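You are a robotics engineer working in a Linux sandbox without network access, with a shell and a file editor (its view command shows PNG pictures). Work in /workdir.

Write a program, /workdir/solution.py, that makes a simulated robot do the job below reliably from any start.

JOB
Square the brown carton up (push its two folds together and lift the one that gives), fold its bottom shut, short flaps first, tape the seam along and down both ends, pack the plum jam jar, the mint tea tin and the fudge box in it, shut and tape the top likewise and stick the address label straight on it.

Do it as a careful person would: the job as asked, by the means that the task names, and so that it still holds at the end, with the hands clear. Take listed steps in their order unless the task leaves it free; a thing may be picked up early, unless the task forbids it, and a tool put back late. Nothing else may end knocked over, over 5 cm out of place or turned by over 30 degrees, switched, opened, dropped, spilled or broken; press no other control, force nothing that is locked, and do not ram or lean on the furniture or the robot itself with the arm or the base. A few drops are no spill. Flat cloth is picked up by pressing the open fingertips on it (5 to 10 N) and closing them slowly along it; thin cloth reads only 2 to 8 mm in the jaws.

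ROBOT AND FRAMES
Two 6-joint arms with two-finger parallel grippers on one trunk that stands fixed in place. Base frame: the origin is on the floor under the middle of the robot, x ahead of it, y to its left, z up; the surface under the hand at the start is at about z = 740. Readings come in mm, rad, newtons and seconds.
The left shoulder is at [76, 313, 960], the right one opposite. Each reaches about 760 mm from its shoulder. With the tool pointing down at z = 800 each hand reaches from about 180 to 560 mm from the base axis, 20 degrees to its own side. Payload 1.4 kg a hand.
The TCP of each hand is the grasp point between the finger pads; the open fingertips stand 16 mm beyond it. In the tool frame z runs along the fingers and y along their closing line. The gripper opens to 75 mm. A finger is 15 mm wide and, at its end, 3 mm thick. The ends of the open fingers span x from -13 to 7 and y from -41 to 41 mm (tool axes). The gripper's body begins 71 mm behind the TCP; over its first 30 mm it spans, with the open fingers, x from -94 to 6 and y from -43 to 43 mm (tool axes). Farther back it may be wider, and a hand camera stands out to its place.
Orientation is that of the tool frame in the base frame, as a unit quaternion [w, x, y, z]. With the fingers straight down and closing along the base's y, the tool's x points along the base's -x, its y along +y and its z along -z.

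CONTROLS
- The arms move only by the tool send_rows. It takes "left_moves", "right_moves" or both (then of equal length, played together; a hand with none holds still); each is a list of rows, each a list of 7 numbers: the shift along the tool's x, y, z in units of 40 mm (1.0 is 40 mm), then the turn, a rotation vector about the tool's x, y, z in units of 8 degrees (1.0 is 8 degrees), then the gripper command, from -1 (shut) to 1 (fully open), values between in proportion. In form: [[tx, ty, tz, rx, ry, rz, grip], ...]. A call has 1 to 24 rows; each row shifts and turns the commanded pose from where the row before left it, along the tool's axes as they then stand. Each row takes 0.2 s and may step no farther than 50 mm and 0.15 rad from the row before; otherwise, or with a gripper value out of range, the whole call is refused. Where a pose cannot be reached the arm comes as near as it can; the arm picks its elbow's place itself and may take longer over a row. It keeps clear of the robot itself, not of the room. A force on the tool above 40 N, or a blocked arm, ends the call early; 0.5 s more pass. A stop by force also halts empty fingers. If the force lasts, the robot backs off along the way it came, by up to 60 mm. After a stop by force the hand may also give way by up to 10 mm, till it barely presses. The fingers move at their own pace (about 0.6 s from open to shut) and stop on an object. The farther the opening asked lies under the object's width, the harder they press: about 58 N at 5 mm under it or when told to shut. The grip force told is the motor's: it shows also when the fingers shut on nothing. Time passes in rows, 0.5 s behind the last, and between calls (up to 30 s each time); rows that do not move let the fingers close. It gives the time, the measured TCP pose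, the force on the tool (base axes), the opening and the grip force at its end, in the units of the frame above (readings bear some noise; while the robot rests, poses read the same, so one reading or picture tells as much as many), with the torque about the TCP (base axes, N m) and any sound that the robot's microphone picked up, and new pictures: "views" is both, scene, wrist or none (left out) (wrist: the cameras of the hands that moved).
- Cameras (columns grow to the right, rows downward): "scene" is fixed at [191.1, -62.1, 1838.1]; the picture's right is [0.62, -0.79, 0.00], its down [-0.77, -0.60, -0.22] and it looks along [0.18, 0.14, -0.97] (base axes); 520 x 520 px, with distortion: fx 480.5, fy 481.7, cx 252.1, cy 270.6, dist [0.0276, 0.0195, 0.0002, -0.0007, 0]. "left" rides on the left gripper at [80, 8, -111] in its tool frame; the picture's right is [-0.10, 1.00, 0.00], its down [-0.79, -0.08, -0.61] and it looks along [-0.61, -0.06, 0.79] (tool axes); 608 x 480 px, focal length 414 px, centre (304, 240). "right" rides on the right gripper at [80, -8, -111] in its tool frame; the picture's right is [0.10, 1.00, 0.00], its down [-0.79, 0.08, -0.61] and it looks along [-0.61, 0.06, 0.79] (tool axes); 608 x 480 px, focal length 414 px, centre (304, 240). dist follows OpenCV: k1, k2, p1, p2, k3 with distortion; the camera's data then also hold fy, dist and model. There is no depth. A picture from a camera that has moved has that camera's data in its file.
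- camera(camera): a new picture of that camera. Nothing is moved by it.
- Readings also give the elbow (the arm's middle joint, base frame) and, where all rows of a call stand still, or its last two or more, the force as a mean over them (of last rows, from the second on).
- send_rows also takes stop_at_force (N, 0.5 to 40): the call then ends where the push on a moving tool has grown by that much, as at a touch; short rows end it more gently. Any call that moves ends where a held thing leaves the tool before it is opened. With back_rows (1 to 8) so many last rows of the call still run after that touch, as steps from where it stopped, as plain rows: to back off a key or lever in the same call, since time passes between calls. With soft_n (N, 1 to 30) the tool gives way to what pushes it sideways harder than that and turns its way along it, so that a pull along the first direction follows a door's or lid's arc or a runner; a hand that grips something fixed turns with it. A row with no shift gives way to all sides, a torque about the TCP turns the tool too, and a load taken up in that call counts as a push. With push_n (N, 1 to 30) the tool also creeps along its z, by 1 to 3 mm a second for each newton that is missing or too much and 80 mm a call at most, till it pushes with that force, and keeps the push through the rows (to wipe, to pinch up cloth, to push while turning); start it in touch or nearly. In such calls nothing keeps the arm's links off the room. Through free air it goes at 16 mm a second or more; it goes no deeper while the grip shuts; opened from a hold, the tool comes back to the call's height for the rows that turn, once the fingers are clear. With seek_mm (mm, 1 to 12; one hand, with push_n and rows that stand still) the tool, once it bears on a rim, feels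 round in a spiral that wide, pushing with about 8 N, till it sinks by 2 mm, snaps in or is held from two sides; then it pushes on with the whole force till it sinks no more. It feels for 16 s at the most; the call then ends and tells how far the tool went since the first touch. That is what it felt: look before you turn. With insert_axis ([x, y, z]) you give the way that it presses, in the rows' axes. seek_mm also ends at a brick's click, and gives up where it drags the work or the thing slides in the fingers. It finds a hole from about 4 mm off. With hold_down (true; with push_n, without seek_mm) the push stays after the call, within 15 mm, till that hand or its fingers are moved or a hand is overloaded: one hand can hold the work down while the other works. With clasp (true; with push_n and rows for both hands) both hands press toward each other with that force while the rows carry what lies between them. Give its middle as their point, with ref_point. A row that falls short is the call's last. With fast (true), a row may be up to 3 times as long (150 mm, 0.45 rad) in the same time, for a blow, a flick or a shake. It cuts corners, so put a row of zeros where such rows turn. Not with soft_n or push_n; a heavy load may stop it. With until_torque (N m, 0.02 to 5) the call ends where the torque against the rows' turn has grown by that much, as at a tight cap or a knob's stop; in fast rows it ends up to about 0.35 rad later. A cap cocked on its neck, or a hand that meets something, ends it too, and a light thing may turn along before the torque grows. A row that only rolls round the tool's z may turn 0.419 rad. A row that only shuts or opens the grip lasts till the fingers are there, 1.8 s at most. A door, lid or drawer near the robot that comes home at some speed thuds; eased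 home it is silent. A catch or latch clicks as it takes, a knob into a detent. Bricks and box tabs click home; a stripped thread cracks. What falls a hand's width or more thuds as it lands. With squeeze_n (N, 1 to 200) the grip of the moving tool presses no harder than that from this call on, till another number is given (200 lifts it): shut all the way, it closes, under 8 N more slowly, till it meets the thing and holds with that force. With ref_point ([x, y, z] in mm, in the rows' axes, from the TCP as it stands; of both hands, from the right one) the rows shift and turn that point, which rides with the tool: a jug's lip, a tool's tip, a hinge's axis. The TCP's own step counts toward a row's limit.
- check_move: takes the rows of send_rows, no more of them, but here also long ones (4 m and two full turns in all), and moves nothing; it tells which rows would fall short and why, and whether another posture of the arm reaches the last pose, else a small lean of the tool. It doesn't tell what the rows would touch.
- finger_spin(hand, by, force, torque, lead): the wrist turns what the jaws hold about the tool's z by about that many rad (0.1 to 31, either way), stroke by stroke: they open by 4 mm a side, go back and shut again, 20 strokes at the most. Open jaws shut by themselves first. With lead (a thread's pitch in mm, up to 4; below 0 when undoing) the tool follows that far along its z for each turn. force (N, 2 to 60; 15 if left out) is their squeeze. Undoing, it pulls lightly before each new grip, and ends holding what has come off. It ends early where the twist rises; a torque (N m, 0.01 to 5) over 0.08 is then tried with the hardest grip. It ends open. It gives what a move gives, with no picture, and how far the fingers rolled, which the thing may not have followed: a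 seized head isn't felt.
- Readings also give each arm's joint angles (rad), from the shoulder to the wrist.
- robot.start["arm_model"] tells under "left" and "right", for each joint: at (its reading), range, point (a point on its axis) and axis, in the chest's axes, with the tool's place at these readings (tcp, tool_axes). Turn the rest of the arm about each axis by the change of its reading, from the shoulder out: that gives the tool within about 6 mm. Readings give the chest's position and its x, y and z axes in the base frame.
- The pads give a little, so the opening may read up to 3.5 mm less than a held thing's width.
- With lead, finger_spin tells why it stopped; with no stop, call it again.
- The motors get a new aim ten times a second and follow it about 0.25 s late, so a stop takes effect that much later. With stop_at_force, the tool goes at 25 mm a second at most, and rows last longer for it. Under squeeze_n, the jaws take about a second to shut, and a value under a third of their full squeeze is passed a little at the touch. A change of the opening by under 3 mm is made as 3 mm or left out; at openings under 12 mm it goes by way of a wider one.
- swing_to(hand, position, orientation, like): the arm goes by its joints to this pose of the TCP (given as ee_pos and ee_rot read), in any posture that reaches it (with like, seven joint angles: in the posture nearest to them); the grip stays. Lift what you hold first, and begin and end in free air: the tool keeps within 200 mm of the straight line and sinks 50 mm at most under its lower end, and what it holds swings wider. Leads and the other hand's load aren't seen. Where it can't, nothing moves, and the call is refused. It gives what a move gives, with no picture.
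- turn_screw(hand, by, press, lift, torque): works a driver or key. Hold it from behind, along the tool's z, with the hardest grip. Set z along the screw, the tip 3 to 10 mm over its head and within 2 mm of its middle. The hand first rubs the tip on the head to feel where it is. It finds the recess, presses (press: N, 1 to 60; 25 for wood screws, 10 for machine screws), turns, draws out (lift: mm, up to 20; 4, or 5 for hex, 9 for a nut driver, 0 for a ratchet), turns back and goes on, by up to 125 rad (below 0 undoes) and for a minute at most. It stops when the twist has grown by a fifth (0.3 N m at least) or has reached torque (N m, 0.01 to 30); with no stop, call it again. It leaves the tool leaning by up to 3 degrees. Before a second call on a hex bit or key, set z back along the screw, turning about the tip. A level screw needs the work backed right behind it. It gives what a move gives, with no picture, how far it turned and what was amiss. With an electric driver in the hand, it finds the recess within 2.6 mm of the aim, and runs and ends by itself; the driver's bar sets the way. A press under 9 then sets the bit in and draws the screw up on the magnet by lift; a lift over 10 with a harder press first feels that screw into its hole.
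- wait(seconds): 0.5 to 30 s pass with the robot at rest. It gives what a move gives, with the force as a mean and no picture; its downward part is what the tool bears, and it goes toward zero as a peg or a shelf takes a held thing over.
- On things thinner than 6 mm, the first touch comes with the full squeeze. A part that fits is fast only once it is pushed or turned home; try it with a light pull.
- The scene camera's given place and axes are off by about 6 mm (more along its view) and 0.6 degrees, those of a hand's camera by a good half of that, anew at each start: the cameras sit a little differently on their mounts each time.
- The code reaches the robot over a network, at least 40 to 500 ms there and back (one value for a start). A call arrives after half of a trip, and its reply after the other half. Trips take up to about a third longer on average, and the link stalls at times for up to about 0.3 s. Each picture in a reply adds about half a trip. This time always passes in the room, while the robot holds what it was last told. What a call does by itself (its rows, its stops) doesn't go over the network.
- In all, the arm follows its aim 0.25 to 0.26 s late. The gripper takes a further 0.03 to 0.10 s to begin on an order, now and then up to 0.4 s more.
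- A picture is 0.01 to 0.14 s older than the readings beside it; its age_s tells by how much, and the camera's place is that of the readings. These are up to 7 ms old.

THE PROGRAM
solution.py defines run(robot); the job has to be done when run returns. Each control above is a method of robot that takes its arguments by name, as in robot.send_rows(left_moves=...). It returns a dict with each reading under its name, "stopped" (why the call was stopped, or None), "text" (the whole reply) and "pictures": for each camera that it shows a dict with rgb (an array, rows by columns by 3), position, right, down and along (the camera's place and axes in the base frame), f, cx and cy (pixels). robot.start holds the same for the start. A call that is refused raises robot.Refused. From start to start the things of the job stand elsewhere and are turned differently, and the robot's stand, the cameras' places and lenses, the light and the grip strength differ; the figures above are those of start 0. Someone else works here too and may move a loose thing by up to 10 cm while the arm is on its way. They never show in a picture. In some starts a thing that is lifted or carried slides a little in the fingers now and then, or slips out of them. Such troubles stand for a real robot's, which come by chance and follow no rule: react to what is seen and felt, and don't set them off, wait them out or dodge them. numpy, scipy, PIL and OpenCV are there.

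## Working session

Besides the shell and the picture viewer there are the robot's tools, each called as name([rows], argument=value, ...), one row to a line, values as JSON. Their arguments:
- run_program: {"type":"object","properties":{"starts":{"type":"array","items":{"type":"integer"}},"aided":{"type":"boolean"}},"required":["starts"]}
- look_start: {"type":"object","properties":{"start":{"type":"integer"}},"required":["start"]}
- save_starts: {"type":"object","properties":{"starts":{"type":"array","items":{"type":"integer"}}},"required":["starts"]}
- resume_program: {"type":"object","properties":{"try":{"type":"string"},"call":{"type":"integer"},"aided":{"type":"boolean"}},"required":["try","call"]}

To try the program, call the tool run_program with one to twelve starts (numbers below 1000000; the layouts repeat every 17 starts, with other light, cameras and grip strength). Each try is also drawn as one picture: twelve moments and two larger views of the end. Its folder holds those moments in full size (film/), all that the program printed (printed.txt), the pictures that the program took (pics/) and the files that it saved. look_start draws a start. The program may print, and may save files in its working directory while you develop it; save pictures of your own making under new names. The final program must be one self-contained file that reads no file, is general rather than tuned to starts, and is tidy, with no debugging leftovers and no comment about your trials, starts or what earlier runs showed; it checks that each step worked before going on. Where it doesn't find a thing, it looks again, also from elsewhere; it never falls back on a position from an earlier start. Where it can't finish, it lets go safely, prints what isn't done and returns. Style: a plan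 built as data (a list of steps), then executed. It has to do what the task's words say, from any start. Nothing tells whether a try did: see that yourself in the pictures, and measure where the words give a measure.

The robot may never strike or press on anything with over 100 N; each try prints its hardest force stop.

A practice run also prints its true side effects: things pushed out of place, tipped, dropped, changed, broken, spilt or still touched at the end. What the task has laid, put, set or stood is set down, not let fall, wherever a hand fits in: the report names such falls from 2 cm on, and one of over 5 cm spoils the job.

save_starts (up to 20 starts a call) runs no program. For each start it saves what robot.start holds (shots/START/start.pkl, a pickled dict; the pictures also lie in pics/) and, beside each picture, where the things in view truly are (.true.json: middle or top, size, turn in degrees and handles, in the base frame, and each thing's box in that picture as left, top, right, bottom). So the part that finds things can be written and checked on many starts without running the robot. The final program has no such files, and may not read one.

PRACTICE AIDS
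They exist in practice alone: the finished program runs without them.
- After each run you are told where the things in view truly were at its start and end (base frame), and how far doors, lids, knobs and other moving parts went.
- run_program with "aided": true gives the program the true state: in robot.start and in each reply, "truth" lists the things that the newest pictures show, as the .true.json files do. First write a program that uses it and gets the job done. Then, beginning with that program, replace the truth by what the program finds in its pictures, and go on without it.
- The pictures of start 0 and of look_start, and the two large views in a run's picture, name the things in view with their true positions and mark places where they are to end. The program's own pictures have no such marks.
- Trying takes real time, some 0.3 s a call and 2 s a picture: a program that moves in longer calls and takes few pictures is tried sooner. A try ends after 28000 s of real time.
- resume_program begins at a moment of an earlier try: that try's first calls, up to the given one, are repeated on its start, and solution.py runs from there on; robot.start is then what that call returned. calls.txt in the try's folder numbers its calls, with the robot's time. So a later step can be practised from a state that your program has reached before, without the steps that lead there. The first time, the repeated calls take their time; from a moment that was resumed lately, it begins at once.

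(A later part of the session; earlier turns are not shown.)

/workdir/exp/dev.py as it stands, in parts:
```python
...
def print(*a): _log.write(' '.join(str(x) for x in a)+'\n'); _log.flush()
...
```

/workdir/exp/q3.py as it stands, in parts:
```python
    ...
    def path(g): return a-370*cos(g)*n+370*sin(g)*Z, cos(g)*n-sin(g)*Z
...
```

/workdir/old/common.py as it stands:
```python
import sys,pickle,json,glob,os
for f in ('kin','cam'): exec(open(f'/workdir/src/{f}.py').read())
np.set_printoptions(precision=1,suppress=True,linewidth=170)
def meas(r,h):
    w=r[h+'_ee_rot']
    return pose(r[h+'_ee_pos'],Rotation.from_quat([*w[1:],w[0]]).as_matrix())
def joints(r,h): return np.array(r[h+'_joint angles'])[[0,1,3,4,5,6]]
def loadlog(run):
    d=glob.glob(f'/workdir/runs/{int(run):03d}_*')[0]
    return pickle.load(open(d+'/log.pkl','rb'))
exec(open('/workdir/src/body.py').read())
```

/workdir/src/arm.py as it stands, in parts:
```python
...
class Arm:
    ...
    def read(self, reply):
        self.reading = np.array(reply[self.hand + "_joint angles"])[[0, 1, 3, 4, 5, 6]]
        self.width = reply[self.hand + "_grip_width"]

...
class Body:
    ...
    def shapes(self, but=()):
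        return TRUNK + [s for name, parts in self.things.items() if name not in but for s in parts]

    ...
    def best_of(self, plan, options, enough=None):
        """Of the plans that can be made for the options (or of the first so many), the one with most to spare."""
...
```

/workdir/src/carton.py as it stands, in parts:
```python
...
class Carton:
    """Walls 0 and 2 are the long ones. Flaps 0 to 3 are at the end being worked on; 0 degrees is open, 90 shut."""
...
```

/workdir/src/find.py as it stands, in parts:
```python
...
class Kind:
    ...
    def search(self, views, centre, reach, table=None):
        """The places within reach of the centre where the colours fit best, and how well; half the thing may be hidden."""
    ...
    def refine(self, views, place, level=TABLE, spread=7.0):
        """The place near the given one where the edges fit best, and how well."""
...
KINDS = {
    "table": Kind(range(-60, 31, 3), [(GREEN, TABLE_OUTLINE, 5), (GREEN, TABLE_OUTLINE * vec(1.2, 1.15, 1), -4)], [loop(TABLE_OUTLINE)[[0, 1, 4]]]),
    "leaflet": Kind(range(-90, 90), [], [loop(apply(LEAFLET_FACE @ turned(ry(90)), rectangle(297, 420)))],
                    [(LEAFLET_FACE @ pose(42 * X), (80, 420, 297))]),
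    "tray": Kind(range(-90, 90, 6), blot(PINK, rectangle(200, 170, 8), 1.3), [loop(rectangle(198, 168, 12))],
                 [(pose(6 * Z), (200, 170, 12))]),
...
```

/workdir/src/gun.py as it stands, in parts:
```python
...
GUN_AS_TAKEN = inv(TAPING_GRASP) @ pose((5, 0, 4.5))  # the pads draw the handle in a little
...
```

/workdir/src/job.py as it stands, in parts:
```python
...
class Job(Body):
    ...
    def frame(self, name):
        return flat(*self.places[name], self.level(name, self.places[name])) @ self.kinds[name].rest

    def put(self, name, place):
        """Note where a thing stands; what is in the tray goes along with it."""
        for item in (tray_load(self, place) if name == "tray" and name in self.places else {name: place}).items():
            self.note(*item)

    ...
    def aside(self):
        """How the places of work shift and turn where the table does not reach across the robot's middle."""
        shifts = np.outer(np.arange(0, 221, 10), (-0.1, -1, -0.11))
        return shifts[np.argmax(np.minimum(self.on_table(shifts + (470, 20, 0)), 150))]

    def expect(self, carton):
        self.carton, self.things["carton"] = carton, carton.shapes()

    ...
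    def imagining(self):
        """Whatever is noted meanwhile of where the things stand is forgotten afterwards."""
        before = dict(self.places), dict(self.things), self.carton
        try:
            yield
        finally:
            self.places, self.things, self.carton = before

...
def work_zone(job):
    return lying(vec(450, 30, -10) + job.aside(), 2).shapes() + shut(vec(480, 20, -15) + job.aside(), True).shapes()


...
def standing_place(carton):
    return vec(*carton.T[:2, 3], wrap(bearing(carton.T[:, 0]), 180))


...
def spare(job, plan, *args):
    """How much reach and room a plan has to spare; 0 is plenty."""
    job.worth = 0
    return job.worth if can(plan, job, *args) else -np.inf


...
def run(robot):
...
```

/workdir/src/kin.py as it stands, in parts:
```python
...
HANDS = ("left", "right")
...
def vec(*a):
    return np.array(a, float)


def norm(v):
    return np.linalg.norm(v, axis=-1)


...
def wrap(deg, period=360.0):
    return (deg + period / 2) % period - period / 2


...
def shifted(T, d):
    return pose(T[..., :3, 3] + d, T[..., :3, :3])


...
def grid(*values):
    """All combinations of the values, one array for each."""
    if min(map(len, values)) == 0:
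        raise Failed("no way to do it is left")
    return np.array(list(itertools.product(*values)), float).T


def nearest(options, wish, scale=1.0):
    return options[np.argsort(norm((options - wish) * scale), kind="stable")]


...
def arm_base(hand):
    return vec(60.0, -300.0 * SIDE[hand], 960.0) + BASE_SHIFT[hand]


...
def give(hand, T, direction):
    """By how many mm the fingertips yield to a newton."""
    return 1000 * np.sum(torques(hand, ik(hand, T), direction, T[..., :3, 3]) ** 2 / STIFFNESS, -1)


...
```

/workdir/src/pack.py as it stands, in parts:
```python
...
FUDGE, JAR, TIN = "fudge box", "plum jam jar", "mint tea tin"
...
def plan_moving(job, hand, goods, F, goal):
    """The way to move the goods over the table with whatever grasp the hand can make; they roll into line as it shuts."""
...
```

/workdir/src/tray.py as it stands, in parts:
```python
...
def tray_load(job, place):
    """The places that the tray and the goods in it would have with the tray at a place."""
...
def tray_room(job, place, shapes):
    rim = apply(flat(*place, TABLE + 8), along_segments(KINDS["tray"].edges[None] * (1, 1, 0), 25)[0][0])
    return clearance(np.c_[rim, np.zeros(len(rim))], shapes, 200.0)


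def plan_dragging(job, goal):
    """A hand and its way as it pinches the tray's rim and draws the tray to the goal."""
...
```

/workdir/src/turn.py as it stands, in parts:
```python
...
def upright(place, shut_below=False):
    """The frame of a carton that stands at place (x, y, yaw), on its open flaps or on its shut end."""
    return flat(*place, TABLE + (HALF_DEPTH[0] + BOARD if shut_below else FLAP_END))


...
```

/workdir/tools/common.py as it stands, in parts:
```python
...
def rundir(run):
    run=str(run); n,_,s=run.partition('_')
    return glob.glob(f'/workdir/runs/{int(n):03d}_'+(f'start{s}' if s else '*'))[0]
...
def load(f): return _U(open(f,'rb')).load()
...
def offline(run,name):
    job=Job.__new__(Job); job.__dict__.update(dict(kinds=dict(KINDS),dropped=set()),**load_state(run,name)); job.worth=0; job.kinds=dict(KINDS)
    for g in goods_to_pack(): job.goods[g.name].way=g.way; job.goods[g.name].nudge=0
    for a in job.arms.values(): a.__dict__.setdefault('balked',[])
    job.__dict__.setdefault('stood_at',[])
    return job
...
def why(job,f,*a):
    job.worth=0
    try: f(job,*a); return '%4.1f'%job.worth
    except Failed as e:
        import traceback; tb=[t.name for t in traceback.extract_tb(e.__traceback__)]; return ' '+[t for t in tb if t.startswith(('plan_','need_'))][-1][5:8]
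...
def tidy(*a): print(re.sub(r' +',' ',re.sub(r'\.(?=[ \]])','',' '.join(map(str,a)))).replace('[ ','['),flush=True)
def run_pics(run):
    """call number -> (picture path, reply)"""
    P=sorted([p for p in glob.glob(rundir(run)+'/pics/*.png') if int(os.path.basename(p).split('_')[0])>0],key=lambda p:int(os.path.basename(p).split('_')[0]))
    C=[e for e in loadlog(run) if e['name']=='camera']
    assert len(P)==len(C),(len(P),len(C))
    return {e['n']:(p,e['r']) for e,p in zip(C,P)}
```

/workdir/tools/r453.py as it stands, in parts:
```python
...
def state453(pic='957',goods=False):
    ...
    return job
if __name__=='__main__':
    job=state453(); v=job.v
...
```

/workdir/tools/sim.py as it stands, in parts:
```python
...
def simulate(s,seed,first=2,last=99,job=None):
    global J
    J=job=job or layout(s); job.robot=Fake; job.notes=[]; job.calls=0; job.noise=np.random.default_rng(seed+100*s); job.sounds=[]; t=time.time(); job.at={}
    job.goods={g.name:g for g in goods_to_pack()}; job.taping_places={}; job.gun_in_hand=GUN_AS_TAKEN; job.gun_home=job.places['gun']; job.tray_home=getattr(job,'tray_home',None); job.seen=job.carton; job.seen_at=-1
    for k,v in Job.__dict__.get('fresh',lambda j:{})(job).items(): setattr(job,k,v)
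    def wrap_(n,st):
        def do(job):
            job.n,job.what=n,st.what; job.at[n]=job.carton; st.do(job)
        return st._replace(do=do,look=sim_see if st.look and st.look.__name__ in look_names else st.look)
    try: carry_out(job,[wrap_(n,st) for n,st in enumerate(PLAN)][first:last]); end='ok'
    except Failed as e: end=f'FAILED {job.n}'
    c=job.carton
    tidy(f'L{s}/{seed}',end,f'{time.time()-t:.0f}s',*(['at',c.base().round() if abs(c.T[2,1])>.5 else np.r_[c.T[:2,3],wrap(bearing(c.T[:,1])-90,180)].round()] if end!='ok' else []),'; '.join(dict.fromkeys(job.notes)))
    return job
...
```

```bash
cd /workdir && cat > /tmp/b.py <<'E'
exec(open('/workdir/tools/common.py').read())
rows=[]
for d in sorted(glob.glob('/workdir/runs/1[012]*_start*')):
    if not os.path.exists(d+'/out.txt'): continue
    out=open(d+'/out.txt').read().splitlines()
    for a,b in zip(out,out[1:]):
        if re.match(r'-- -?\d+ (bring|make room for the hands|make way)',a) and re.match(r'\s+\d+ \[',b):
            f=glob.glob(d+'/data/%04d_carton.pkl'%int(b.split()[0]))
            if not f: continue
            try: D=load(f[0])
            except Exception as e: continue
            p0,p1,p2=[standing_place(D[k]) for k in('seen','expected','found')]
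            cmd,got=wrap(p1-p0,vec(9e3,9e3,180)),wrap(p2-p0,vec(9e3,9e3,180))
            n=sum(g in D['things'] for g in (FUDGE,JAR,TIN))
            tidy(d.split('/')[-1][:3],d.split('start')[1],'L%d'%(int(d.split('start')[1])%17),a[3:22],'out',n,'at',p0.round(),'cmd',cmd.round(),'got',got.round(),'res',(cmd-got).round())
E
OMP_NUM_THREADS=1 python3 /tmp/b.py | tail -75
```

```text
100 194 L7 12 bring the bottom out 3 at [524 39 -5] cmd [-99 -19 -9] got [-96 -20 -8] res [-3 1 -1]
100 196 L9 26 bring the top wi out 0 at [451 83 -21] cmd [-11 -13 7] got [-8 -13 6] res [-3 -0 1]
105 211 L7 12 bring the bottom out 3 at [475 68 -1] cmd [-50 -48 -13] got [-50 -49 -9] res [0 0 -4]
106 225 L4 26 bring the top wi out 0 at [444 13 5] cmd [11 57 -19] got [-4 54 -11] res [16 3 -8]
109 234 L13 27 bring the top wi out 0 at [430 -106 -19] cmd [-6 -34 -25] got [-8 -32 -7] res [3 -2 -18]
109 234 L13 27 bring the top wi out 0 at [421 -138 -25] cmd [3 -2 -18] got [-4 -1 -3] res [7 -2 -15]
109 234 L13 27 bring the top wi out 0 at [417 -138 -28] cmd [7 -2 -15] got [1 1 -3] res [6 -3 -12]
109 234 L13 32 make way for the out 0 at [423 -139 -32] cmd [-80 -60 -30] got [-62 -74 -24] res [-18 14 -6]
109 234 L13 32 make way for the out 0 at [361 -213 -56] cmd [-20 0 0] got [-11 -7 10] res [-9 7 -10]
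109 234 L13 32 make way for the out 0 at [349 -221 -46] cmd [-20 0 0] got [-9 -5 6] res [-11 5 -6]
109 234 L13 32 make way for the out 0 at [340 -226 -40] cmd [-20 0 0] got [-6 -8 6] res [-14 8 -6]
109 234 L13 32 make way for the out 0 at [334 -234 -34] cmd [0 -20 0] got [1 -21 8] res [-1 1 -8]
109 234 L13 32 make way for the out 0 at [334 -256 -26] cmd [0 -20 0] got [2 -20 8] res [-2 -0 -8]
109 249 L11 32 make way for the out 0 at [491 -96 -33] cmd [-120 0 -30] got [-120 3 -24] res [0 -3 -6]
109 249 L11 32 make way for the out 0 at [371 -93 -57] cmd [-20 -20 0] got [-22 -21 3] res [2 1 -3]
110 238 L0 32 make way for the out 0 at [479 16 -21] cmd [0 0 0] got [-1 1 -0] res [1 -1 0]
110 239 L1 32 make way for the out 0 at [449 91 -13] cmd [0 0 0] got [-1 0 0] res [1 -0 -0]
110 243 L5 32 make way for the out 0 at [470 49 -16] cmd [0 0 0] got [-1 2 0] res [1 -2 -0]
110 245 L7 32 make way for the out 0 at [467 41 -13] cmd [0 0 0] got [-1 0 -0] res [1 -0 0]
110 246 L8 32 make way for the out 0 at [456 50 -17] cmd [0 0 0] got [-0 0 0] res [0 -0 -0]
110 253 L15 32 make way for the out 0 at [441 92 -13] cmd [0 0 0] got [-1 0 -0] res [1 -0 0]
110 285 L13 13 bring the bottom out 3 at [448 -146 -45] cmd [-25 -4 6] got [-26 -1 5] res [1 -3 1]
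110 285 L13 32 make way for the out 0 at [430 -149 -40] cmd [-120 -80 -30] got [-112 -66 -22] res [-8 -14 -8]
110 302 L13 32 make way for the out 0 at [424 -137 -39] cmd [-120 -80 -30] got [-114 -69 -20] res [-6 -11 -10]
112 400 L9 32 make way for the out 0 at [464 65 -13] cmd [0 0 0] got [-1 1 0] res [1 -1 -0]
112 402 L11 32 make way for the out 0 at [466 -95 -34] cmd [-140 0 -45] got [-129 -0 -33] res [-11 0 -12]
112 405 L14 32 make way for the out 0 at [437 19 -19] cmd [0 0 0] got [-1 0 0] res [1 -0 -0]
112 406 L15 32 make way for the out 0 at [449 58 -12] cmd [0 0 0] got [0 0 -0] res [-0 -0 0]
120 412 L4 32 make way for the out 0 at [461 73 -17] cmd [0 0 0] got [-2 1 -0] res [2 -1 0]
120 413 L5 27 bring the top wi out 0 at [300 155 -26] cmd [155 -110 12] got [-7 -15 -10] res [162 -95 21]
120 413 L5 27 bring the top wi out 0 at [293 140 -35] cmd [162 -95 21] got [55 -62 9] res [107 -32 12]
120 413 L5 27 bring the top wi out 0 at [348 77 -26] cmd [107 -32 12] got [-1 3 -2] res [108 -36 14]
120 413 L5 27 bring the top wi out 0 at [347 81 -28] cmd [108 -36 14] got [-0 -4 4] res [108 -32 10]
120 413 L5 27 bring the top wi out 0 at [347 77 -24] cmd [108 -32 10] got [-1 2 -3] res [109 -34 13]
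120 413 L5 27 bring the top wi out 0 at [346 79 -27] cmd [109 -34 13] got [-1 -6 3] res [111 -27 10]
120 413 L5 27 bring the top wi out 0 at [344 72 -24] cmd [111 -27 10] got [-0 3 -1] res [111 -30 11]
120 414 L6 32 make way for the out 0 at [457 56 -19] cmd [0 0 0] got [-1 0 -0] res [1 -0 0]
120 415 L7 32 make way for the out 0 at [476 39 -16] cmd [0 0 0] got [-1 1 -0] res [1 -1 0]
120 416 L8 32 make way for the out 0 at [453 50 -17] cmd [0 0 0] got [0 0 0] res [-0 -0 -0]
120 417 L9 13 bring the bottom out 3 at [503 7 -31] cmd [-78 38 17] got [-80 37 17] res [2 1 0]
120 417 L9 32 make way for the out 0 at [463 64 -12] cmd [0 0 0] got [-0 2 0] res [0 -2 -0]
120 418 L10 32 make way for the out 0 at [464 51 -19] cmd [0 0 0] got [-1 0 -0] res [1 -0 0]
120 419 L11 32 make way for the out 0 at [475 -80 -32] cmd [-160 -60 -30] got [-153 -57 -28] res [-7 -3 -2]
120 420 L12 32 make way for the out 0 at [466 72 -17] cmd [0 0 0] got [-7 1 -0] res [7 -1 0]
120 421 L13 13 bring the bottom out 3 at [474 -126 -37] cmd [-50 -14 -0] got [-49 -15 0] res [-1 0 -1]
120 421 L13 27 bring the top wi out 0 at [531 -70 -57] cmd [-107 -70 13] got [-98 -73 20] res [-9 4 -7]
120 421 L13 32 make way for the out 0 at [432 -145 -37] cmd [-120 -100 -30] got [-120 -91 -16] res [-0 -9 -14]
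120 422 L14 32 make way for the out 0 at [445 30 -24] cmd [0 0 0] got [-0 0 -0] res [0 -0 0]
120 423 L15 32 make way for the out 0 at [437 91 -12] cmd [0 0 0] got [-0 1 -0] res [0 -1 0]
121 424 L16 32 make way for the out 0 at [474 41 -15] cmd [0 0 0] got [-1 0 0] res [1 -0 -0]
121 425 L0 32 make way for the out 0 at [478 13 -19] cmd [0 0 0] got [0 1 -0] res [-0 -1 0]
121 426 L1 32 make way for the out 0 at [448 37 -16] cmd [0 0 0] got [-1 1 0] res [1 -1 -0]
121 427 L2 32 make way for the out 0 at [460 52 -18] cmd [0 0 0] got [-1 2 0] res [1 -2 -0]
121 428 L3 32 make way for the out 0 at [460 66 -15] cmd [0 0 0] got [-1 0 -0] res [1 -0 0]
121 429 L4 32 make way for the out 0 at [451 51 -21] cmd [0 0 0] got [-1 1 -0] res [1 -1 0]
121 430 L5 32 make way for the out 0 at [462 56 -19] cmd [0 0 0] got [-3 2 -0] res [3 -2 0]
121 431 L6 32 make way for the out 0 at [465 80 -20] cmd [0 0 0] got [-0 1 0] res [0 -1 -0]
121 432 L7 32 make way for the out 0 at [464 39 -13] cmd [0 0 0] got [-1 1 -0] res [1 -1 0]
121 433 L8 27 bring the top wi out 0 at [390 54 -15] cmd [50 16 1] got [41 17 5] res [9 -0 -4]
121 433 L8 32 make way for the out 0 at [430 71 -10] cmd [0 0 0] got [-2 0 0] res [2 -0 -0]
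121 436 L11 -1 make room for th out 3 at [468 -100 -33] cmd [-10 0 -0] got [-3 -5 2] res [-7 5 -3]
121 436 L11 -1 make room for th out 3 at [465 -106 -31] cmd [-7 6 -3] got [-2 0 3] res [-5 6 -6]
121 436 L11 32 make way for the out 0 at [465 -95 -31] cmd [-140 -20 -45] got [-138 -8 -37] res [-2 -12 -8]
121 438 L13 32 make way for the out 0 at [439 -123 -47] cmd [-120 -160 -15] got [-122 -150 -8] res [2 -10 -7]
```

```bash
cd /workdir && cat src/label.py && python3 - <<'E'
import glob,cv2,numpy as np,os
P=sorted(glob.glob('runs/122_start443/pics/*.png'),key=lambda f:int(os.path.basename(f).split('_')[0]))
print([os.path.basename(p)[:-4] for p in P[-24:]])
T=[]
for p in P[-18:]:
    im=cv2.resize(cv2.imread(p),(304,240)); cv2.putText(im,os.path.basename(p)[:-4],(3,14),0,0.5,(0,255,255),1); T.append(im)
cv2.imwrite('/tmp/o.png',np.vstack([np.hstack(T[i:i+6]) for i in range(0,18,6)]))
E
sed -n '690,775p' runs/122_start443/calls.txt | awk '{printf "%s %s %s; ",$1,$2,substr($4,1,4)}'
```

```text
# ---------------------------------------------------------------- the address label

# The label's frame: origin in the middle of the edge that overhangs the feeder, x along the label.
LABEL, LABEL_LEVEL, LABEL_ASIDE = vec(114, 76), TABLE + 75, 24.0
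LABEL_PINCH, LABEL_FREE, LABEL_DROOP = 15.0, 38.0, 12.0
LABEL_BALLS = np.array([(x, 0, z, 14) for x in (-28, 22) for z in (35, 65, 100)], float)


def holding_label(spots, dip, side, slant, aside):
    """Ways of the hand that has the label's end between its pads, one for each dip."""
    return tip_at(spots + aside * Y, (down(0, 90 - dip, side) @ ry(slant))[:, None])


def plan_peeling(job, *hold):
    """One finger goes under the label's free end, which bends up between the pads as they shut."""
    dip, back = grid(range(25, 66, 5), (35, 20, 6))
    before = np.c_[-back, 0 * back, np.minimum(back + 10, 24)]
    astride = vec(LABEL_PINCH, 0, 3) + np.outer(np.maximum(dip - 35, 0), (0.1, 0, -0.2))
    bent = LABEL_FREE * X + (LABEL_FREE - LABEL_PINCH) * np.c_[-cos(dip), 0 * dip, sin(dip)]
    spots = np.stack(np.broadcast_arrays(before, astride, bent, (LABEL_PINCH, 0, 45), (LABEL_PINCH + 10, 0, 125)), 1)
    paths = flat(*job.places["feeder"], LABEL_LEVEL) @ holding_label(spots, dip, *hold)
    return job.best("right", paths, 34, abs(dip - 30) / 25 + (35 - back) / 50, but=("arm", "label"), touching=("feeder",))


def plan_laying(job, carton, *hold):
    """The label's far edge touches first and sticks; then the fingers swing down round it."""
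    def plan(turn, aside):
        far = seam_of(carton) @ flat(0, aside, turn) @ flat(-LABEL[0] / 2, 0, 180)
        dip = np.arange(30.0, 46, 5)
        slopes = np.outer(dip + LABEL_DROOP, (1, 1, 0.7, 0.45, 0.25, 0.12, 0.12, 0.12))
        spots = (LABEL[0] - LABEL_PINCH) * np.stack([-cos(slopes), 0 * slopes, sin(slopes)], -1)
        spots += [45 * Z, 8 * Z, *np.zeros((4, 3)), (-22, 0, 3), (-50, 0, 25)]
        paths = far @ holding_label(spots, dip, *hold)
        return far, job.best("right", paths, 10, abs(dip - 35) / 30, want=8, but=("arm", "label"), touching=("carton",), load=NOTHING)

    with contextlib.suppress(Failed):
        return job.best_of(plan, itertools.product((0, 180), (LABEL_ASIDE, -LABEL_ASIDE)))
    job.worth -= 3
    return job.best_of(plan, ((90, 0), (-90, 0)))


def peel_label(job):
    def plan(side, slant, aside):
        plan_peeling(job, side, slant, aside)
        plan_laying(job, job.carton, side, slant, aside)
        job.worth -= abs(slant) / 12 + abs(aside) / 15
        return side, slant, aside

    find(job, "feeder")
    hold = job.best_of(plan, itertools.product((90, -90), range(-30, 31, 5), (0, -15, 15)))
    path = approach(job, "right", "feeder", 34, lambda: plan_peeling(job, *hold))
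    job.ease(right=path[1])
    job.move(step=4, opening=13, ramp=True, right=path[2])
    job.grasp("right", -1, 3, "label", path[0])
    job.move(step=8, hold=1, right=path[3:])
    job.arms["right"].load, job.label_hold = LABEL_BALLS, hold


def lay_label(job):
    far, path = plan_laying(job, job.carton, *job.label_hold)
    job.travel("right", path[0])
    job.ease(right=path[1])
    job.move(step=6, hold=1, right=path[2:6])
    job.release("right", 10, *path[6:])
    job.label = far @ pose(-LABEL[0] * X)


def press_label(job):
    """Dab the label down from end to end; rubbing would drag the carton along."""
    def plan(hand):
        yaw, lean = grid(range(0, 360, 180), range(-50, 51, 10))
        spots = apply(job.label, np.outer(np.linspace(LABEL[0] - 9, 9, 6), X))
        R = job.label[:3, :3] @ ry(lean) @ rz(yaw) @ FINGERS_DOWN
        paths = touch_at(spots, Z, R[:, None])
        return hand, job.best(hand, paths, 40, give(hand, paths[:, 0], Z) / 10, but=("arm",), touching=("carton",))

    hand, dabs = job.best_of(plan, zip(HANDS))
    job.park(OTHER[hand])
    job.travel(hand, shifted(dabs[0], 40 * Z), 40)
    way = [P for T in dabs for P in (shifted(T, 14 * Z), T, *[loaded(hand, T, -7 * Z)] * 3, T, shifted(T, 14 * Z))]
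    job.move(step=12, **{hand: way + [shifted(dabs[-1], 50 * Z)]})
['738_scene', '740_right', '742_right', '754_right', '756_right', '757_scene', '759_right', '761_right', '762_scene', '764_right', '775_right', '777_right', '778_scene', '780_right', '802_scene', '803_left', '804_right', '806_left', '808_right', '811_scene', '812_left', '813_right', '815_left', '817_right']
690 1501.7 swin; 691 1503.9 send; 692 1508.1 send; 693 1508.1 came; 694 1511.0 send; 695 1511.0 came; 696 1511.2 came; 697 1514.7 send; 698 1514.8 came; 699 1515.9 send; 700 1516.0 came; 701 1517.5 send; 702 1518.6 send; 703 1519.8 send; 704 1521.3 send; 705 1523.0 send; 706 1524.2 send; 707 1525.2 send; 708 1526.4 send; 709 1527.6 send; 710 1528.5 swin; 711 1531.7 send; 712 1531.7 came; 713 1534.6 send; 714 1534.7 came; 715 1534.8 came; 716 1538.4 send; 717 1538.5 came; 718 1541.5 send; 719 1541.6 came; 720 1541.7 came; 721 1547.6 send; 722 1547.7 came; 723 1549.2 send; 724 1550.4 send; 725 1551.5 send; 726 1553.1 send; 727 1554.0 send; 728 1555.0 send; 729 1556.1 send; 730 1557.5 send; 731 1558.3 swin; 732 1563.6 send; 733 1563.7 came; 734 1566.7 send; 735 1566.8 came; 736 1566.9 came; 737 1572.8 send; 738 1572.8 came; 739 1574.3 send; 740 1575.6 send; 741 1576.8 send; 742 1578.3 send; 743 1579.5 send; 744 1583.3 send; 745 1585.9 send; 746 1587.1 send; 747 1588.2 send; 748 1589.2 send; 749 1593.0 send; 750 1594.0 send; 751 1595.1 send; 752 1596.5 send; 753 1597.3 swin; 754 1601.6 send; 755 1607.0 send; 756 1612.3 send; 757 1617.7 send; 758 1621.5 send; 759 1625.8 send; 760 1625.8 came; 761 1626.0 came; 762 1626.1 came; 763 1629.0 send; 764 1629.1 came; 765 1631.3 send; 766 1631.4 came; 767 1637.2 send; 768 1639.5 send; 769 1639.6 came; 770 1639.7 came; 771 1639.8 came; 772 1642.8 send; 773 1642.9 came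; 774 1645.2 send; 775 1645.2 came; 
```

View /tmp/o.png

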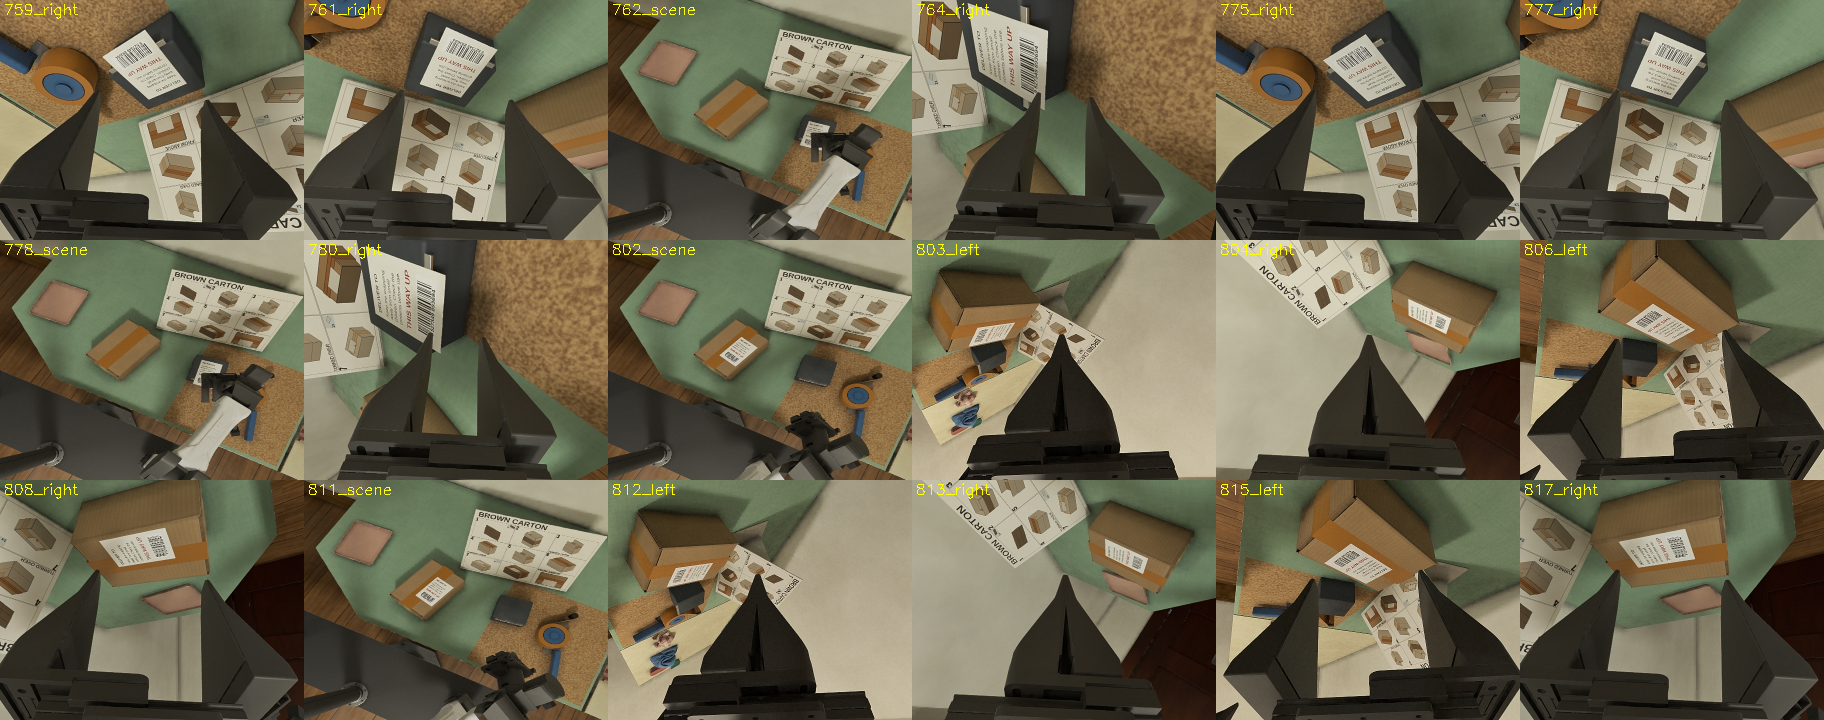

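```bash
cd /workdir && cat > /tmp/a.py <<'E'
exec(open('/workdir/tools/r453.py').read().split("if __name__")[0])
job=state453(); job.taping_places={}; job.gun_in_hand=GUN_AS_TAKEN
job.put('tray',vec(632,-289,-37.5))
g=job.goods[FUDGE]
for yaw in eval(sys.argv[1]):
    print('yaw',yaw,'x:',*range(430,491,20))
    for y in (-80,-100,-120,-140):
        o=[]
        for x in range(430,491,20):
            job.expect(Carton(upright((x,y,yaw),True),90,[0]*4+[90]*4)); o.append(why(job,plan_taking,g))
        print(y,*o)
job.expect(Carton(upright((460,-100,-33),True),90,[0]*4+[90]*4))
F=job.frame(FUDGE)
for h in HANDS:
    print(h,[why(job,plan_put_in,h,g,job.carton,gr) for gr in g.grasps],why(job,plan_moving,h,g,F,shifted(F,90*Z)))
E
time tools/par /tmp/a.py '[-33,-39]'
```

```text
yaw -33 x: 430 450 470 490
-80 -3.5 -5.8 -7.0 -8.0
-100 -4.7 -7.6  set  set
-120 -6.4 -9.7  set  set
-140 -8.6  set  set  set
left [' put', ' put', ' put']  mov
right ['-1.3', '-1.1', '-0.9']  mov
yaw -39 x: 430 450 470 490
-80 -4.1 -5.4 -7.3 -9.0
-100 -4.8 -6.6 -9.5  set
-120 -5.8 -8.9  set  set
-140 -8.3  set  set -8.2
left [' put', ' put', ' put']  mov
right ['-1.3', '-1.1', '-0.9']  mov
real	0m5.835s
user	0m10.752s
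sys	0m0.126s
```

```bash
cd /workdir && cat > /tmp/c.py <<'E'
exec(open('/workdir/tools/common.py').read())
def survey_places(run):
    job=offline(run,'2'); job.tray_home=None; zone=work_zone(job); t=time.time()
    places = job.places["tray"] + grid(range(-100, 221, 20), range(-300, 301, 25), range(-45, 46, 15)).T
    places = sorted(places, key=lambda place: min(norm((place - arm_base(hand))[:2]) for hand in HANDS))
    R=[]
    def reach(job,goods):
        F = job.frame(goods.name)
        job.best_of(lambda hand: plan_moving(job, hand, goods, F, shifted(F, 90 * Z)), zip(HANDS), 1)
    for place in places:
        if tray_room(job,place,zone)<=45: continue
        d=spare(job,plan_dragging,place)
        if d==-np.inf: continue
        r=min(tray_room(job, place, [*zone, *job.shapes(("table", *tray_load(job, place)))]), 80) / 20
        with job.imagining():
            job.put('tray',place); a=[spare(job,reach,g) for g in job.goods.values()]
            if min(a)==-np.inf: continue
            job.expect(Carton(upright(vec(470,20,-18)+job.aside(),True),90,[0]*4+[90]*4)); b=[spare(job,reach,g) for g in job.goods.values()]
        R.append((place,d,r,a,b))
        if len(R)==60: break
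    tidy(run,'L%d'%(int(run.split('_')[1])%17),'tray',job.places['tray'].round(),'aside',job.aside().round(),len(R),f'{time.time()-t:.0f}s')
    for name,S,key in (('old',R[:20],lambda x:x[1]+x[2]+sum(x[3])),('new20',R[:20],lambda x:x[1]+x[2]+np.maximum(x[4],-8).sum()),('new60',R,lambda x:x[1]+x[2]+np.maximum(x[4],-8).sum())):
        x=max(S,key=key); tidy('  ',name,x[0].round(),'drag %.1f room %.1f'%x[1:3],np.round(x[3],1),np.round(x[4],1))
for r in eval(sys.argv[1]): survey_places(r)
E
time tools/par /tmp/c.py '["121_436","120_419","112_402","110_300","121_438","120_421"]'
```

```text
121_436 L11 tray [593 -115 -82] aside [-12 -120 -13] 41 70s
 old [673 -315 -37] drag -1.9 room 3.2 [-2.4 -0.5 -0.3] [-3.6 -0.5 -0.3]
 new20 [673 -340 -37] drag -2.9 room 3.7 [-2.3 -0.5 -0.3] [-2.7 -0.5 -0.3]
 new60 [693 -315 -37] drag -2.3 room 4.0 [-2.8 -0.5 -0.4] [-3.3 -0.5 -0.4]
112_402 L11 tray [593 -116 -83] aside [-12 -120 -13] 33 71s
 old [673 -341 -38] drag -2.8 room 3.7 [-1.8 -0.5 -0.3] [-2.4 -0.5 -0.3]
 new20 [673 -341 -38] drag -2.8 room 3.7 [-1.8 -0.5 -0.3] [-2.4 -0.5 -0.3]
 new60 [673 -341 -38] drag -2.8 room 3.7 [-1.8 -0.5 -0.3] [-2.4 -0.5 -0.3]
121_438 L13 tray [538 -121 -49] aside [-15 -150 -16] 23 40s
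 old [658 -346 -34] drag -1.1 room 3.0 [-1.2 -0.4 -0.9] [-1.2 -0.4 -0.9]
 new20 [658 -346 -34] drag -1.1 room 3.0 [-1.2 -0.4 -0.9] [-1.2 -0.4 -0.9]
 new60 [658 -346 -34] drag -1.1 room 3.0 [-1.2 -0.4 -0.9] [-1.2 -0.4 -0.9]
120_419 L11 tray [591 -117 -82] aside [-12 -120 -13] 40 70s
 old [671 -317 -37] drag -1.8 room 3.2 [-2.5 -0.5 -0.3] [-3.5 -0.5 -0.3]
 new20 [671 -342 -37] drag -2.8 room 3.7 [-2.3 -0.5 -0.3] [-2.7 -0.5 -0.3]
 new60 [691 -317 -37] drag -2.3 room 4.0 [-2.8 -0.6 -0.4] [-3.2 -0.6 -0.4]
110_300 L11 tray [598 -116 -82] aside [-14 -140 -15] 38 68s
 old [678 -341 -37] drag -2.7 room 4.0 [-2.3 -0.5 -0.3] [-2.8 -0.5 -0.3]
 new20 [678 -341 -37] drag -2.7 room 4.0 [-2.3 -0.5 -0.3] [-2.8 -0.5 -0.3]
 new60 [678 -341 -37] drag -2.7 room 4.0 [-2.3 -0.5 -0.3] [-2.8 -0.5 -0.3]
120_421 L13 tray [536 -123 -49] aside [-16 -160 -18] 25 39s
 old [656 -348 -34] drag -1.1 room 3.0 [-1.2 -0.4 -0.9] [-1.2 -0.4 -0.9]
 new20 [656 -348 -34] drag -1.1 room 3.0 [-1.2 -0.4 -0.9] [-1.2 -0.4 -0.9]
 new60 [656 -348 -34] drag -1.1 room 3.0 [-1.2 -0.4 -0.9] [-1.2 -0.4 -0.9]
real	3m1.271s
user	5m47.591s
sys	0m1.757s
```

```bash
cd /workdir && cat > /tmp/d.py <<'E'
exec(open('/workdir/tools/common.py').read())
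for run in "109_232 109_249 110_283 110_300 112_402 120_419 121_436 109_234 109_251 110_285 110_302 120_421 121_438".split():
    try: job=offline(run,'3')
    except Exception as e: print(run,'none'); continue
    tidy(run,'L%d'%(int(run.split('_')[1])%17),job.places['tray'].round(),job.places[FUDGE].round(),'room',round(float(tray_room(job,job.places['tray'],work_zone(job)))),job.aside().round(), [l.strip()[:70] for l in open(rundir(run)+'/out.txt') if 'trouble' in l and 'pack' in l][:3])
exec(open('/workdir/tools/r453.py').read().split("if __name__")[0])
for pic in ('083','108','467'):
    job=state453(pic); v=job.v; p=KINDS['tray'].refine([v],KINDS['tray'].search([v],(600,-250),200)[0][0]); tidy(pic,p[0].round(),round(p[1],2), tray_room(job,p[0],work_zone(job)))
job=state453('003'); v=job.v; p=KINDS['tray'].refine([v],KINDS['tray'].search([v],(600,-150),200)[0][0]); tidy('start',p[0].round(),round(p[1],2))
E
python3 /tmp/d.py; sed -n '60,112p' runs/122_start453/calls.txt | awk '{printf "%s %s %s; ",$1,$2,substr($4,1,4)}'
```

```text
109_232 none
109_249 L11 [679 -354 -52] [708 -343 -51] room 77 [-14 -140 -15] []
110_283 none
110_300 none
112_402 L11 [666 -287 -38] [697 -246 -35] room 47 [-12 -120 -13] []
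120_419 L11 [663 -285 -37] [692 -246 -34] room 44 [-12 -120 -13] []
121_436 L11 [653 -292 -39] [681 -256 -37] room 35 [-12 -120 -13] ['trouble as I pack the fudge box: no room or reach for the hands', 'trouble as I pack the fudge box: no room or reach for the hands']
109_234 L13 [655 -325 -46] [622 -380 -47] room 40 [-16 -160 -18] []
109_251 L13 [658 -323 -46] [624 -379 -47] room 41 [-16 -160 -18] []
110_285 L13 [660 -327 -31] [634 -387 -32] room 47 [-17 -170 -19] []
110_302 L13 [661 -327 -31] [631 -388 -32] room 51 [-16 -160 -18] ['trouble as I pack the plum jam jar: the plum jam jar slipped out of th', 'trouble as I pack the plum jam jar: the plum jam jar is not to be foun', 'trouble as I pack the plum jam jar: the plum jam jar is not to be foun']
120_421 L13 [656 -319 -31] [633 -356 -29] room 44 [-16 -160 -18] []
121_438 L13 [655 -322 -31] [632 -358 -29] room 49 [-15 -150 -16] []
083 [584 -125 -82] 0.46 -1.6113780104863227
108 [639 -298 -38] 0.43 26.194040436203515
467 [638 -299 -38] 0.3 25.996701497110106
start [584 -126 -82] 0.53
60 145.6 send; 61 145.9 came; 62 153.0 send; 63 156.0 send; 64 156.3 came; 65 159.7 send; 66 159.9 came; 67 160.4 came; 68 176.9 send; 69 178.3 send; 70 178.6 came; 71 180.4 send; 72 181.8 send; 73 183.1 send; 74 185.5 send; 75 186.7 send; 76 189.0 send; 77 190.2 wait; 78 196.0 send; 79 200.0 send; 80 201.2 send; 81 202.6 send; 82 204.3 send; 83 205.3 swin; 84 207.7 send; 85 208.0 came; 86 211.1 send; 87 211.4 came; 88 211.8 came; 89 223.7 send; 90 227.9 send; 91 233.6 send; 92 237.8 send; 93 240.4 send; 94 244.8 send; 95 250.5 send; 96 251.5 send; 97 251.8 came; 98 252.2 came; 99 252.6 came; 100 256.2 send; 101 256.5 came; 102 259.4 send; 103 259.7 came; 104 266.5 send; 105 270.4 send; 106 271.7 send; 107 273.0 send; 108 274.2 send; 109 276.6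 send; 110 278.6 send; 111 279.9 send; 112 281.1 send; 
```

```bash
cd /workdir && for r in 121_start436 112_start402 121_start438; do grep -E "drag_tray|grasp|grip|feel_down" runs/$r/trace.txt | head -8 | sed -E 's/ l \[[^r]*r / r /' | cut -c1-120; grep -A4 -E "^-- (2|33) " runs/$r/out.txt | cut -c1-140; done; cat > /tmp/e.py <<'E'
exec(open('/workdir/tools/common.py').read())
for run,goal in (("121_436",(673,-315,-37)),("112_402",(673,-341,-38)),("121_438",(658,-346,-34))):
    job=offline(run,'2'); p0=job.places['tray']; g=grid(range(-100, 221, 20), range(-300, 301, 25), range(-45, 46, 15)).T+p0; g=nearest(g,goal)[0]
    h,P=plan_dragging(job,g); tidy(run,h,p0.round(),g.round(),P[1,:3,3].round(),P[-2,:3,3].round(),'give',[round(float(give(h,P[-2],d)),1) for d in (X,Y,Z)])
E
python3 /tmp/e.py
```

```text
71 feel_down:832 t178 r [ 508.1 -117.6 784.1] F[ 0.6 0.4 -1.2] w22
72 feel_down:832 t179 r [ 508.9 -116.4 767.3] F[-0.1 -0. 0.1] w22
73 feel_down:832 t181 r [ 507.1 -117.4 753.2] F[-0.1 -0.1 0.5] w22
74 feel_down:833 t183 r [ 505.6 -118.3 750.1] F[ 2.7 1.1 -7. ] w22
75 drag_tray:2499 t184 r [ 505.4 -117.5 750.5] F[ 0.7 0.3 -4. ] w22
78 drag_tray:2502 t194 r [ 549.7 -248.5 753.4] F[ 2. -4.6 -2.7] w4
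79 drag_tray:2502 t199 r [ 593.6 -353.3 755. ] F[ 1.6 -2.8 -1.8] w4
106 feel_down:832 t271 r [ 343.8 -333.2 768.1] F[-0. 0.1 -0.1] w0
-- 2 make room for the work
     70 see_near tray True [ 589.  -116.6  -83.9] err [-8.  -0.6 -1.9]
     felt 10.1
== mark 3 call 88 t 210.2 real 470
-- 3 draw the flat carton within reach
--
-- 33 put the tray back
     felt 9.7
== mark 34 call 876 t 2167.1 real 3401
-- 34 take the hands away
     884 [ 327 -103 794] y-68 sh92 [89 89 90 90] | err 4 0° sh1 fl[0 0 0 0]
71 feel_down:821 t190 r [ 511.7 -118.8 782.6] F[ 0.2 -0.2 -0.3] w22
72 feel_down:821 t192 r [ 514.5 -120.2 768.5] F[ 0.6 0.1 -0.7] w22
73 feel_down:821 t193 r [ 513.9 -120.8 754.6] F[-0.1 -0.1 -0.1] w22
74 feel_down:822 t196 r [ 513.3 -121.1 748.9] F[ 2. 0.7 -5.8] w22
75 drag_tray:2475 t197 r [ 513.9 -120.9 749.8] F[ 0.6 0.2 -3.8] w22
78 drag_tray:2478 t206 r [ 562.7 -249.9 751.7] F[ 1.8 -4.8 -1.8] w4
79 drag_tray:2478 t211 r [ 610.4 -351.4 754.9] F[ 2.9 -3.2 -1.6] w4
105 feel_down:821 t285 r [ 332.3 -356.2 767.9] F[-0.3 -0.3 0.4] w0
-- 2 make room for the work
     felt 8.9
== mark 3 call 88 t 223.5 real 315
-- 3 draw the flat carton within reach
     102 [ 408 -176 746] y-90 sh2 [0 0 0 0]
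--
-- 33 put the tray back
     843 see_near tray True [ 670.4 -289.8  -38. ] err [ 7.4 -2.8  0. ]
     felt 9.9
== mark 34 call 861 t 2178.2 real 2696
-- 34 take the hands away
68 feel_down:832 t162 r [438.3 -76.5 786.3] F[ 0.6 0.4 -2. ] w22
69 feel_down:832 t164 r [439.5 -74.9 767.4] F[-0.2 -0.1 -0.2] w22
70 feel_down:832 t165 r [437.5 -75.8 751. ] F[0.1 0.1 0.6] w22
71 feel_down:833 t167 r [440.5 -75.3 747.7] F[ 0.6 0.7 -4.7] w22
72 drag_tray:2499 t168 r [441. -75.1 748.2] F[-0.1 0.2 -3.2] w22
75 drag_tray:2502 t178 r [ 504. -220.7 746.7] F[ 1.1 -3.5 -1.3] w2
76 drag_tray:2502 t182 r [ 546.3 -310.8 746.8] F[ 0.5 -1.8 -0.4] w2
103 feel_down:832 t256 r [ 323.2 -367.8 768.2] F[ 0.1 0.6 -0.7] w0
-- 2 make room for the work
     felt 7.7
== mark 3 call 85 t 193.1 real 452
-- 3 draw the flat carton within reach
     100 [ 408 -190 746] y-90 sh2 [0 0 0 0]
--
-- 33 put the tray back
     felt 6.6
-- 33 put the tray back
     felt 6.7
== mark 34 call 843 t 2027.2 real 3179
-- 34 take the hands away
     851 [ 317 -274 794] y-55 sh91 [90 90 90 90]
121_436 right [593 -115 -82] [673 -315 -37] [505 -121 761] [615 -381 761] give [6.3, 6.8, 5.2]
112_402 right [593 -116 -83] [673 -341 -38] [510 -25 761] [549 -335 761] give [7.1, 6.0, 5.4]
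121_438 right [538 -121 -49] [658 -346 -34] [437 -79 761] [550 -331 761] give [7.9, 6.3, 4.0]
```

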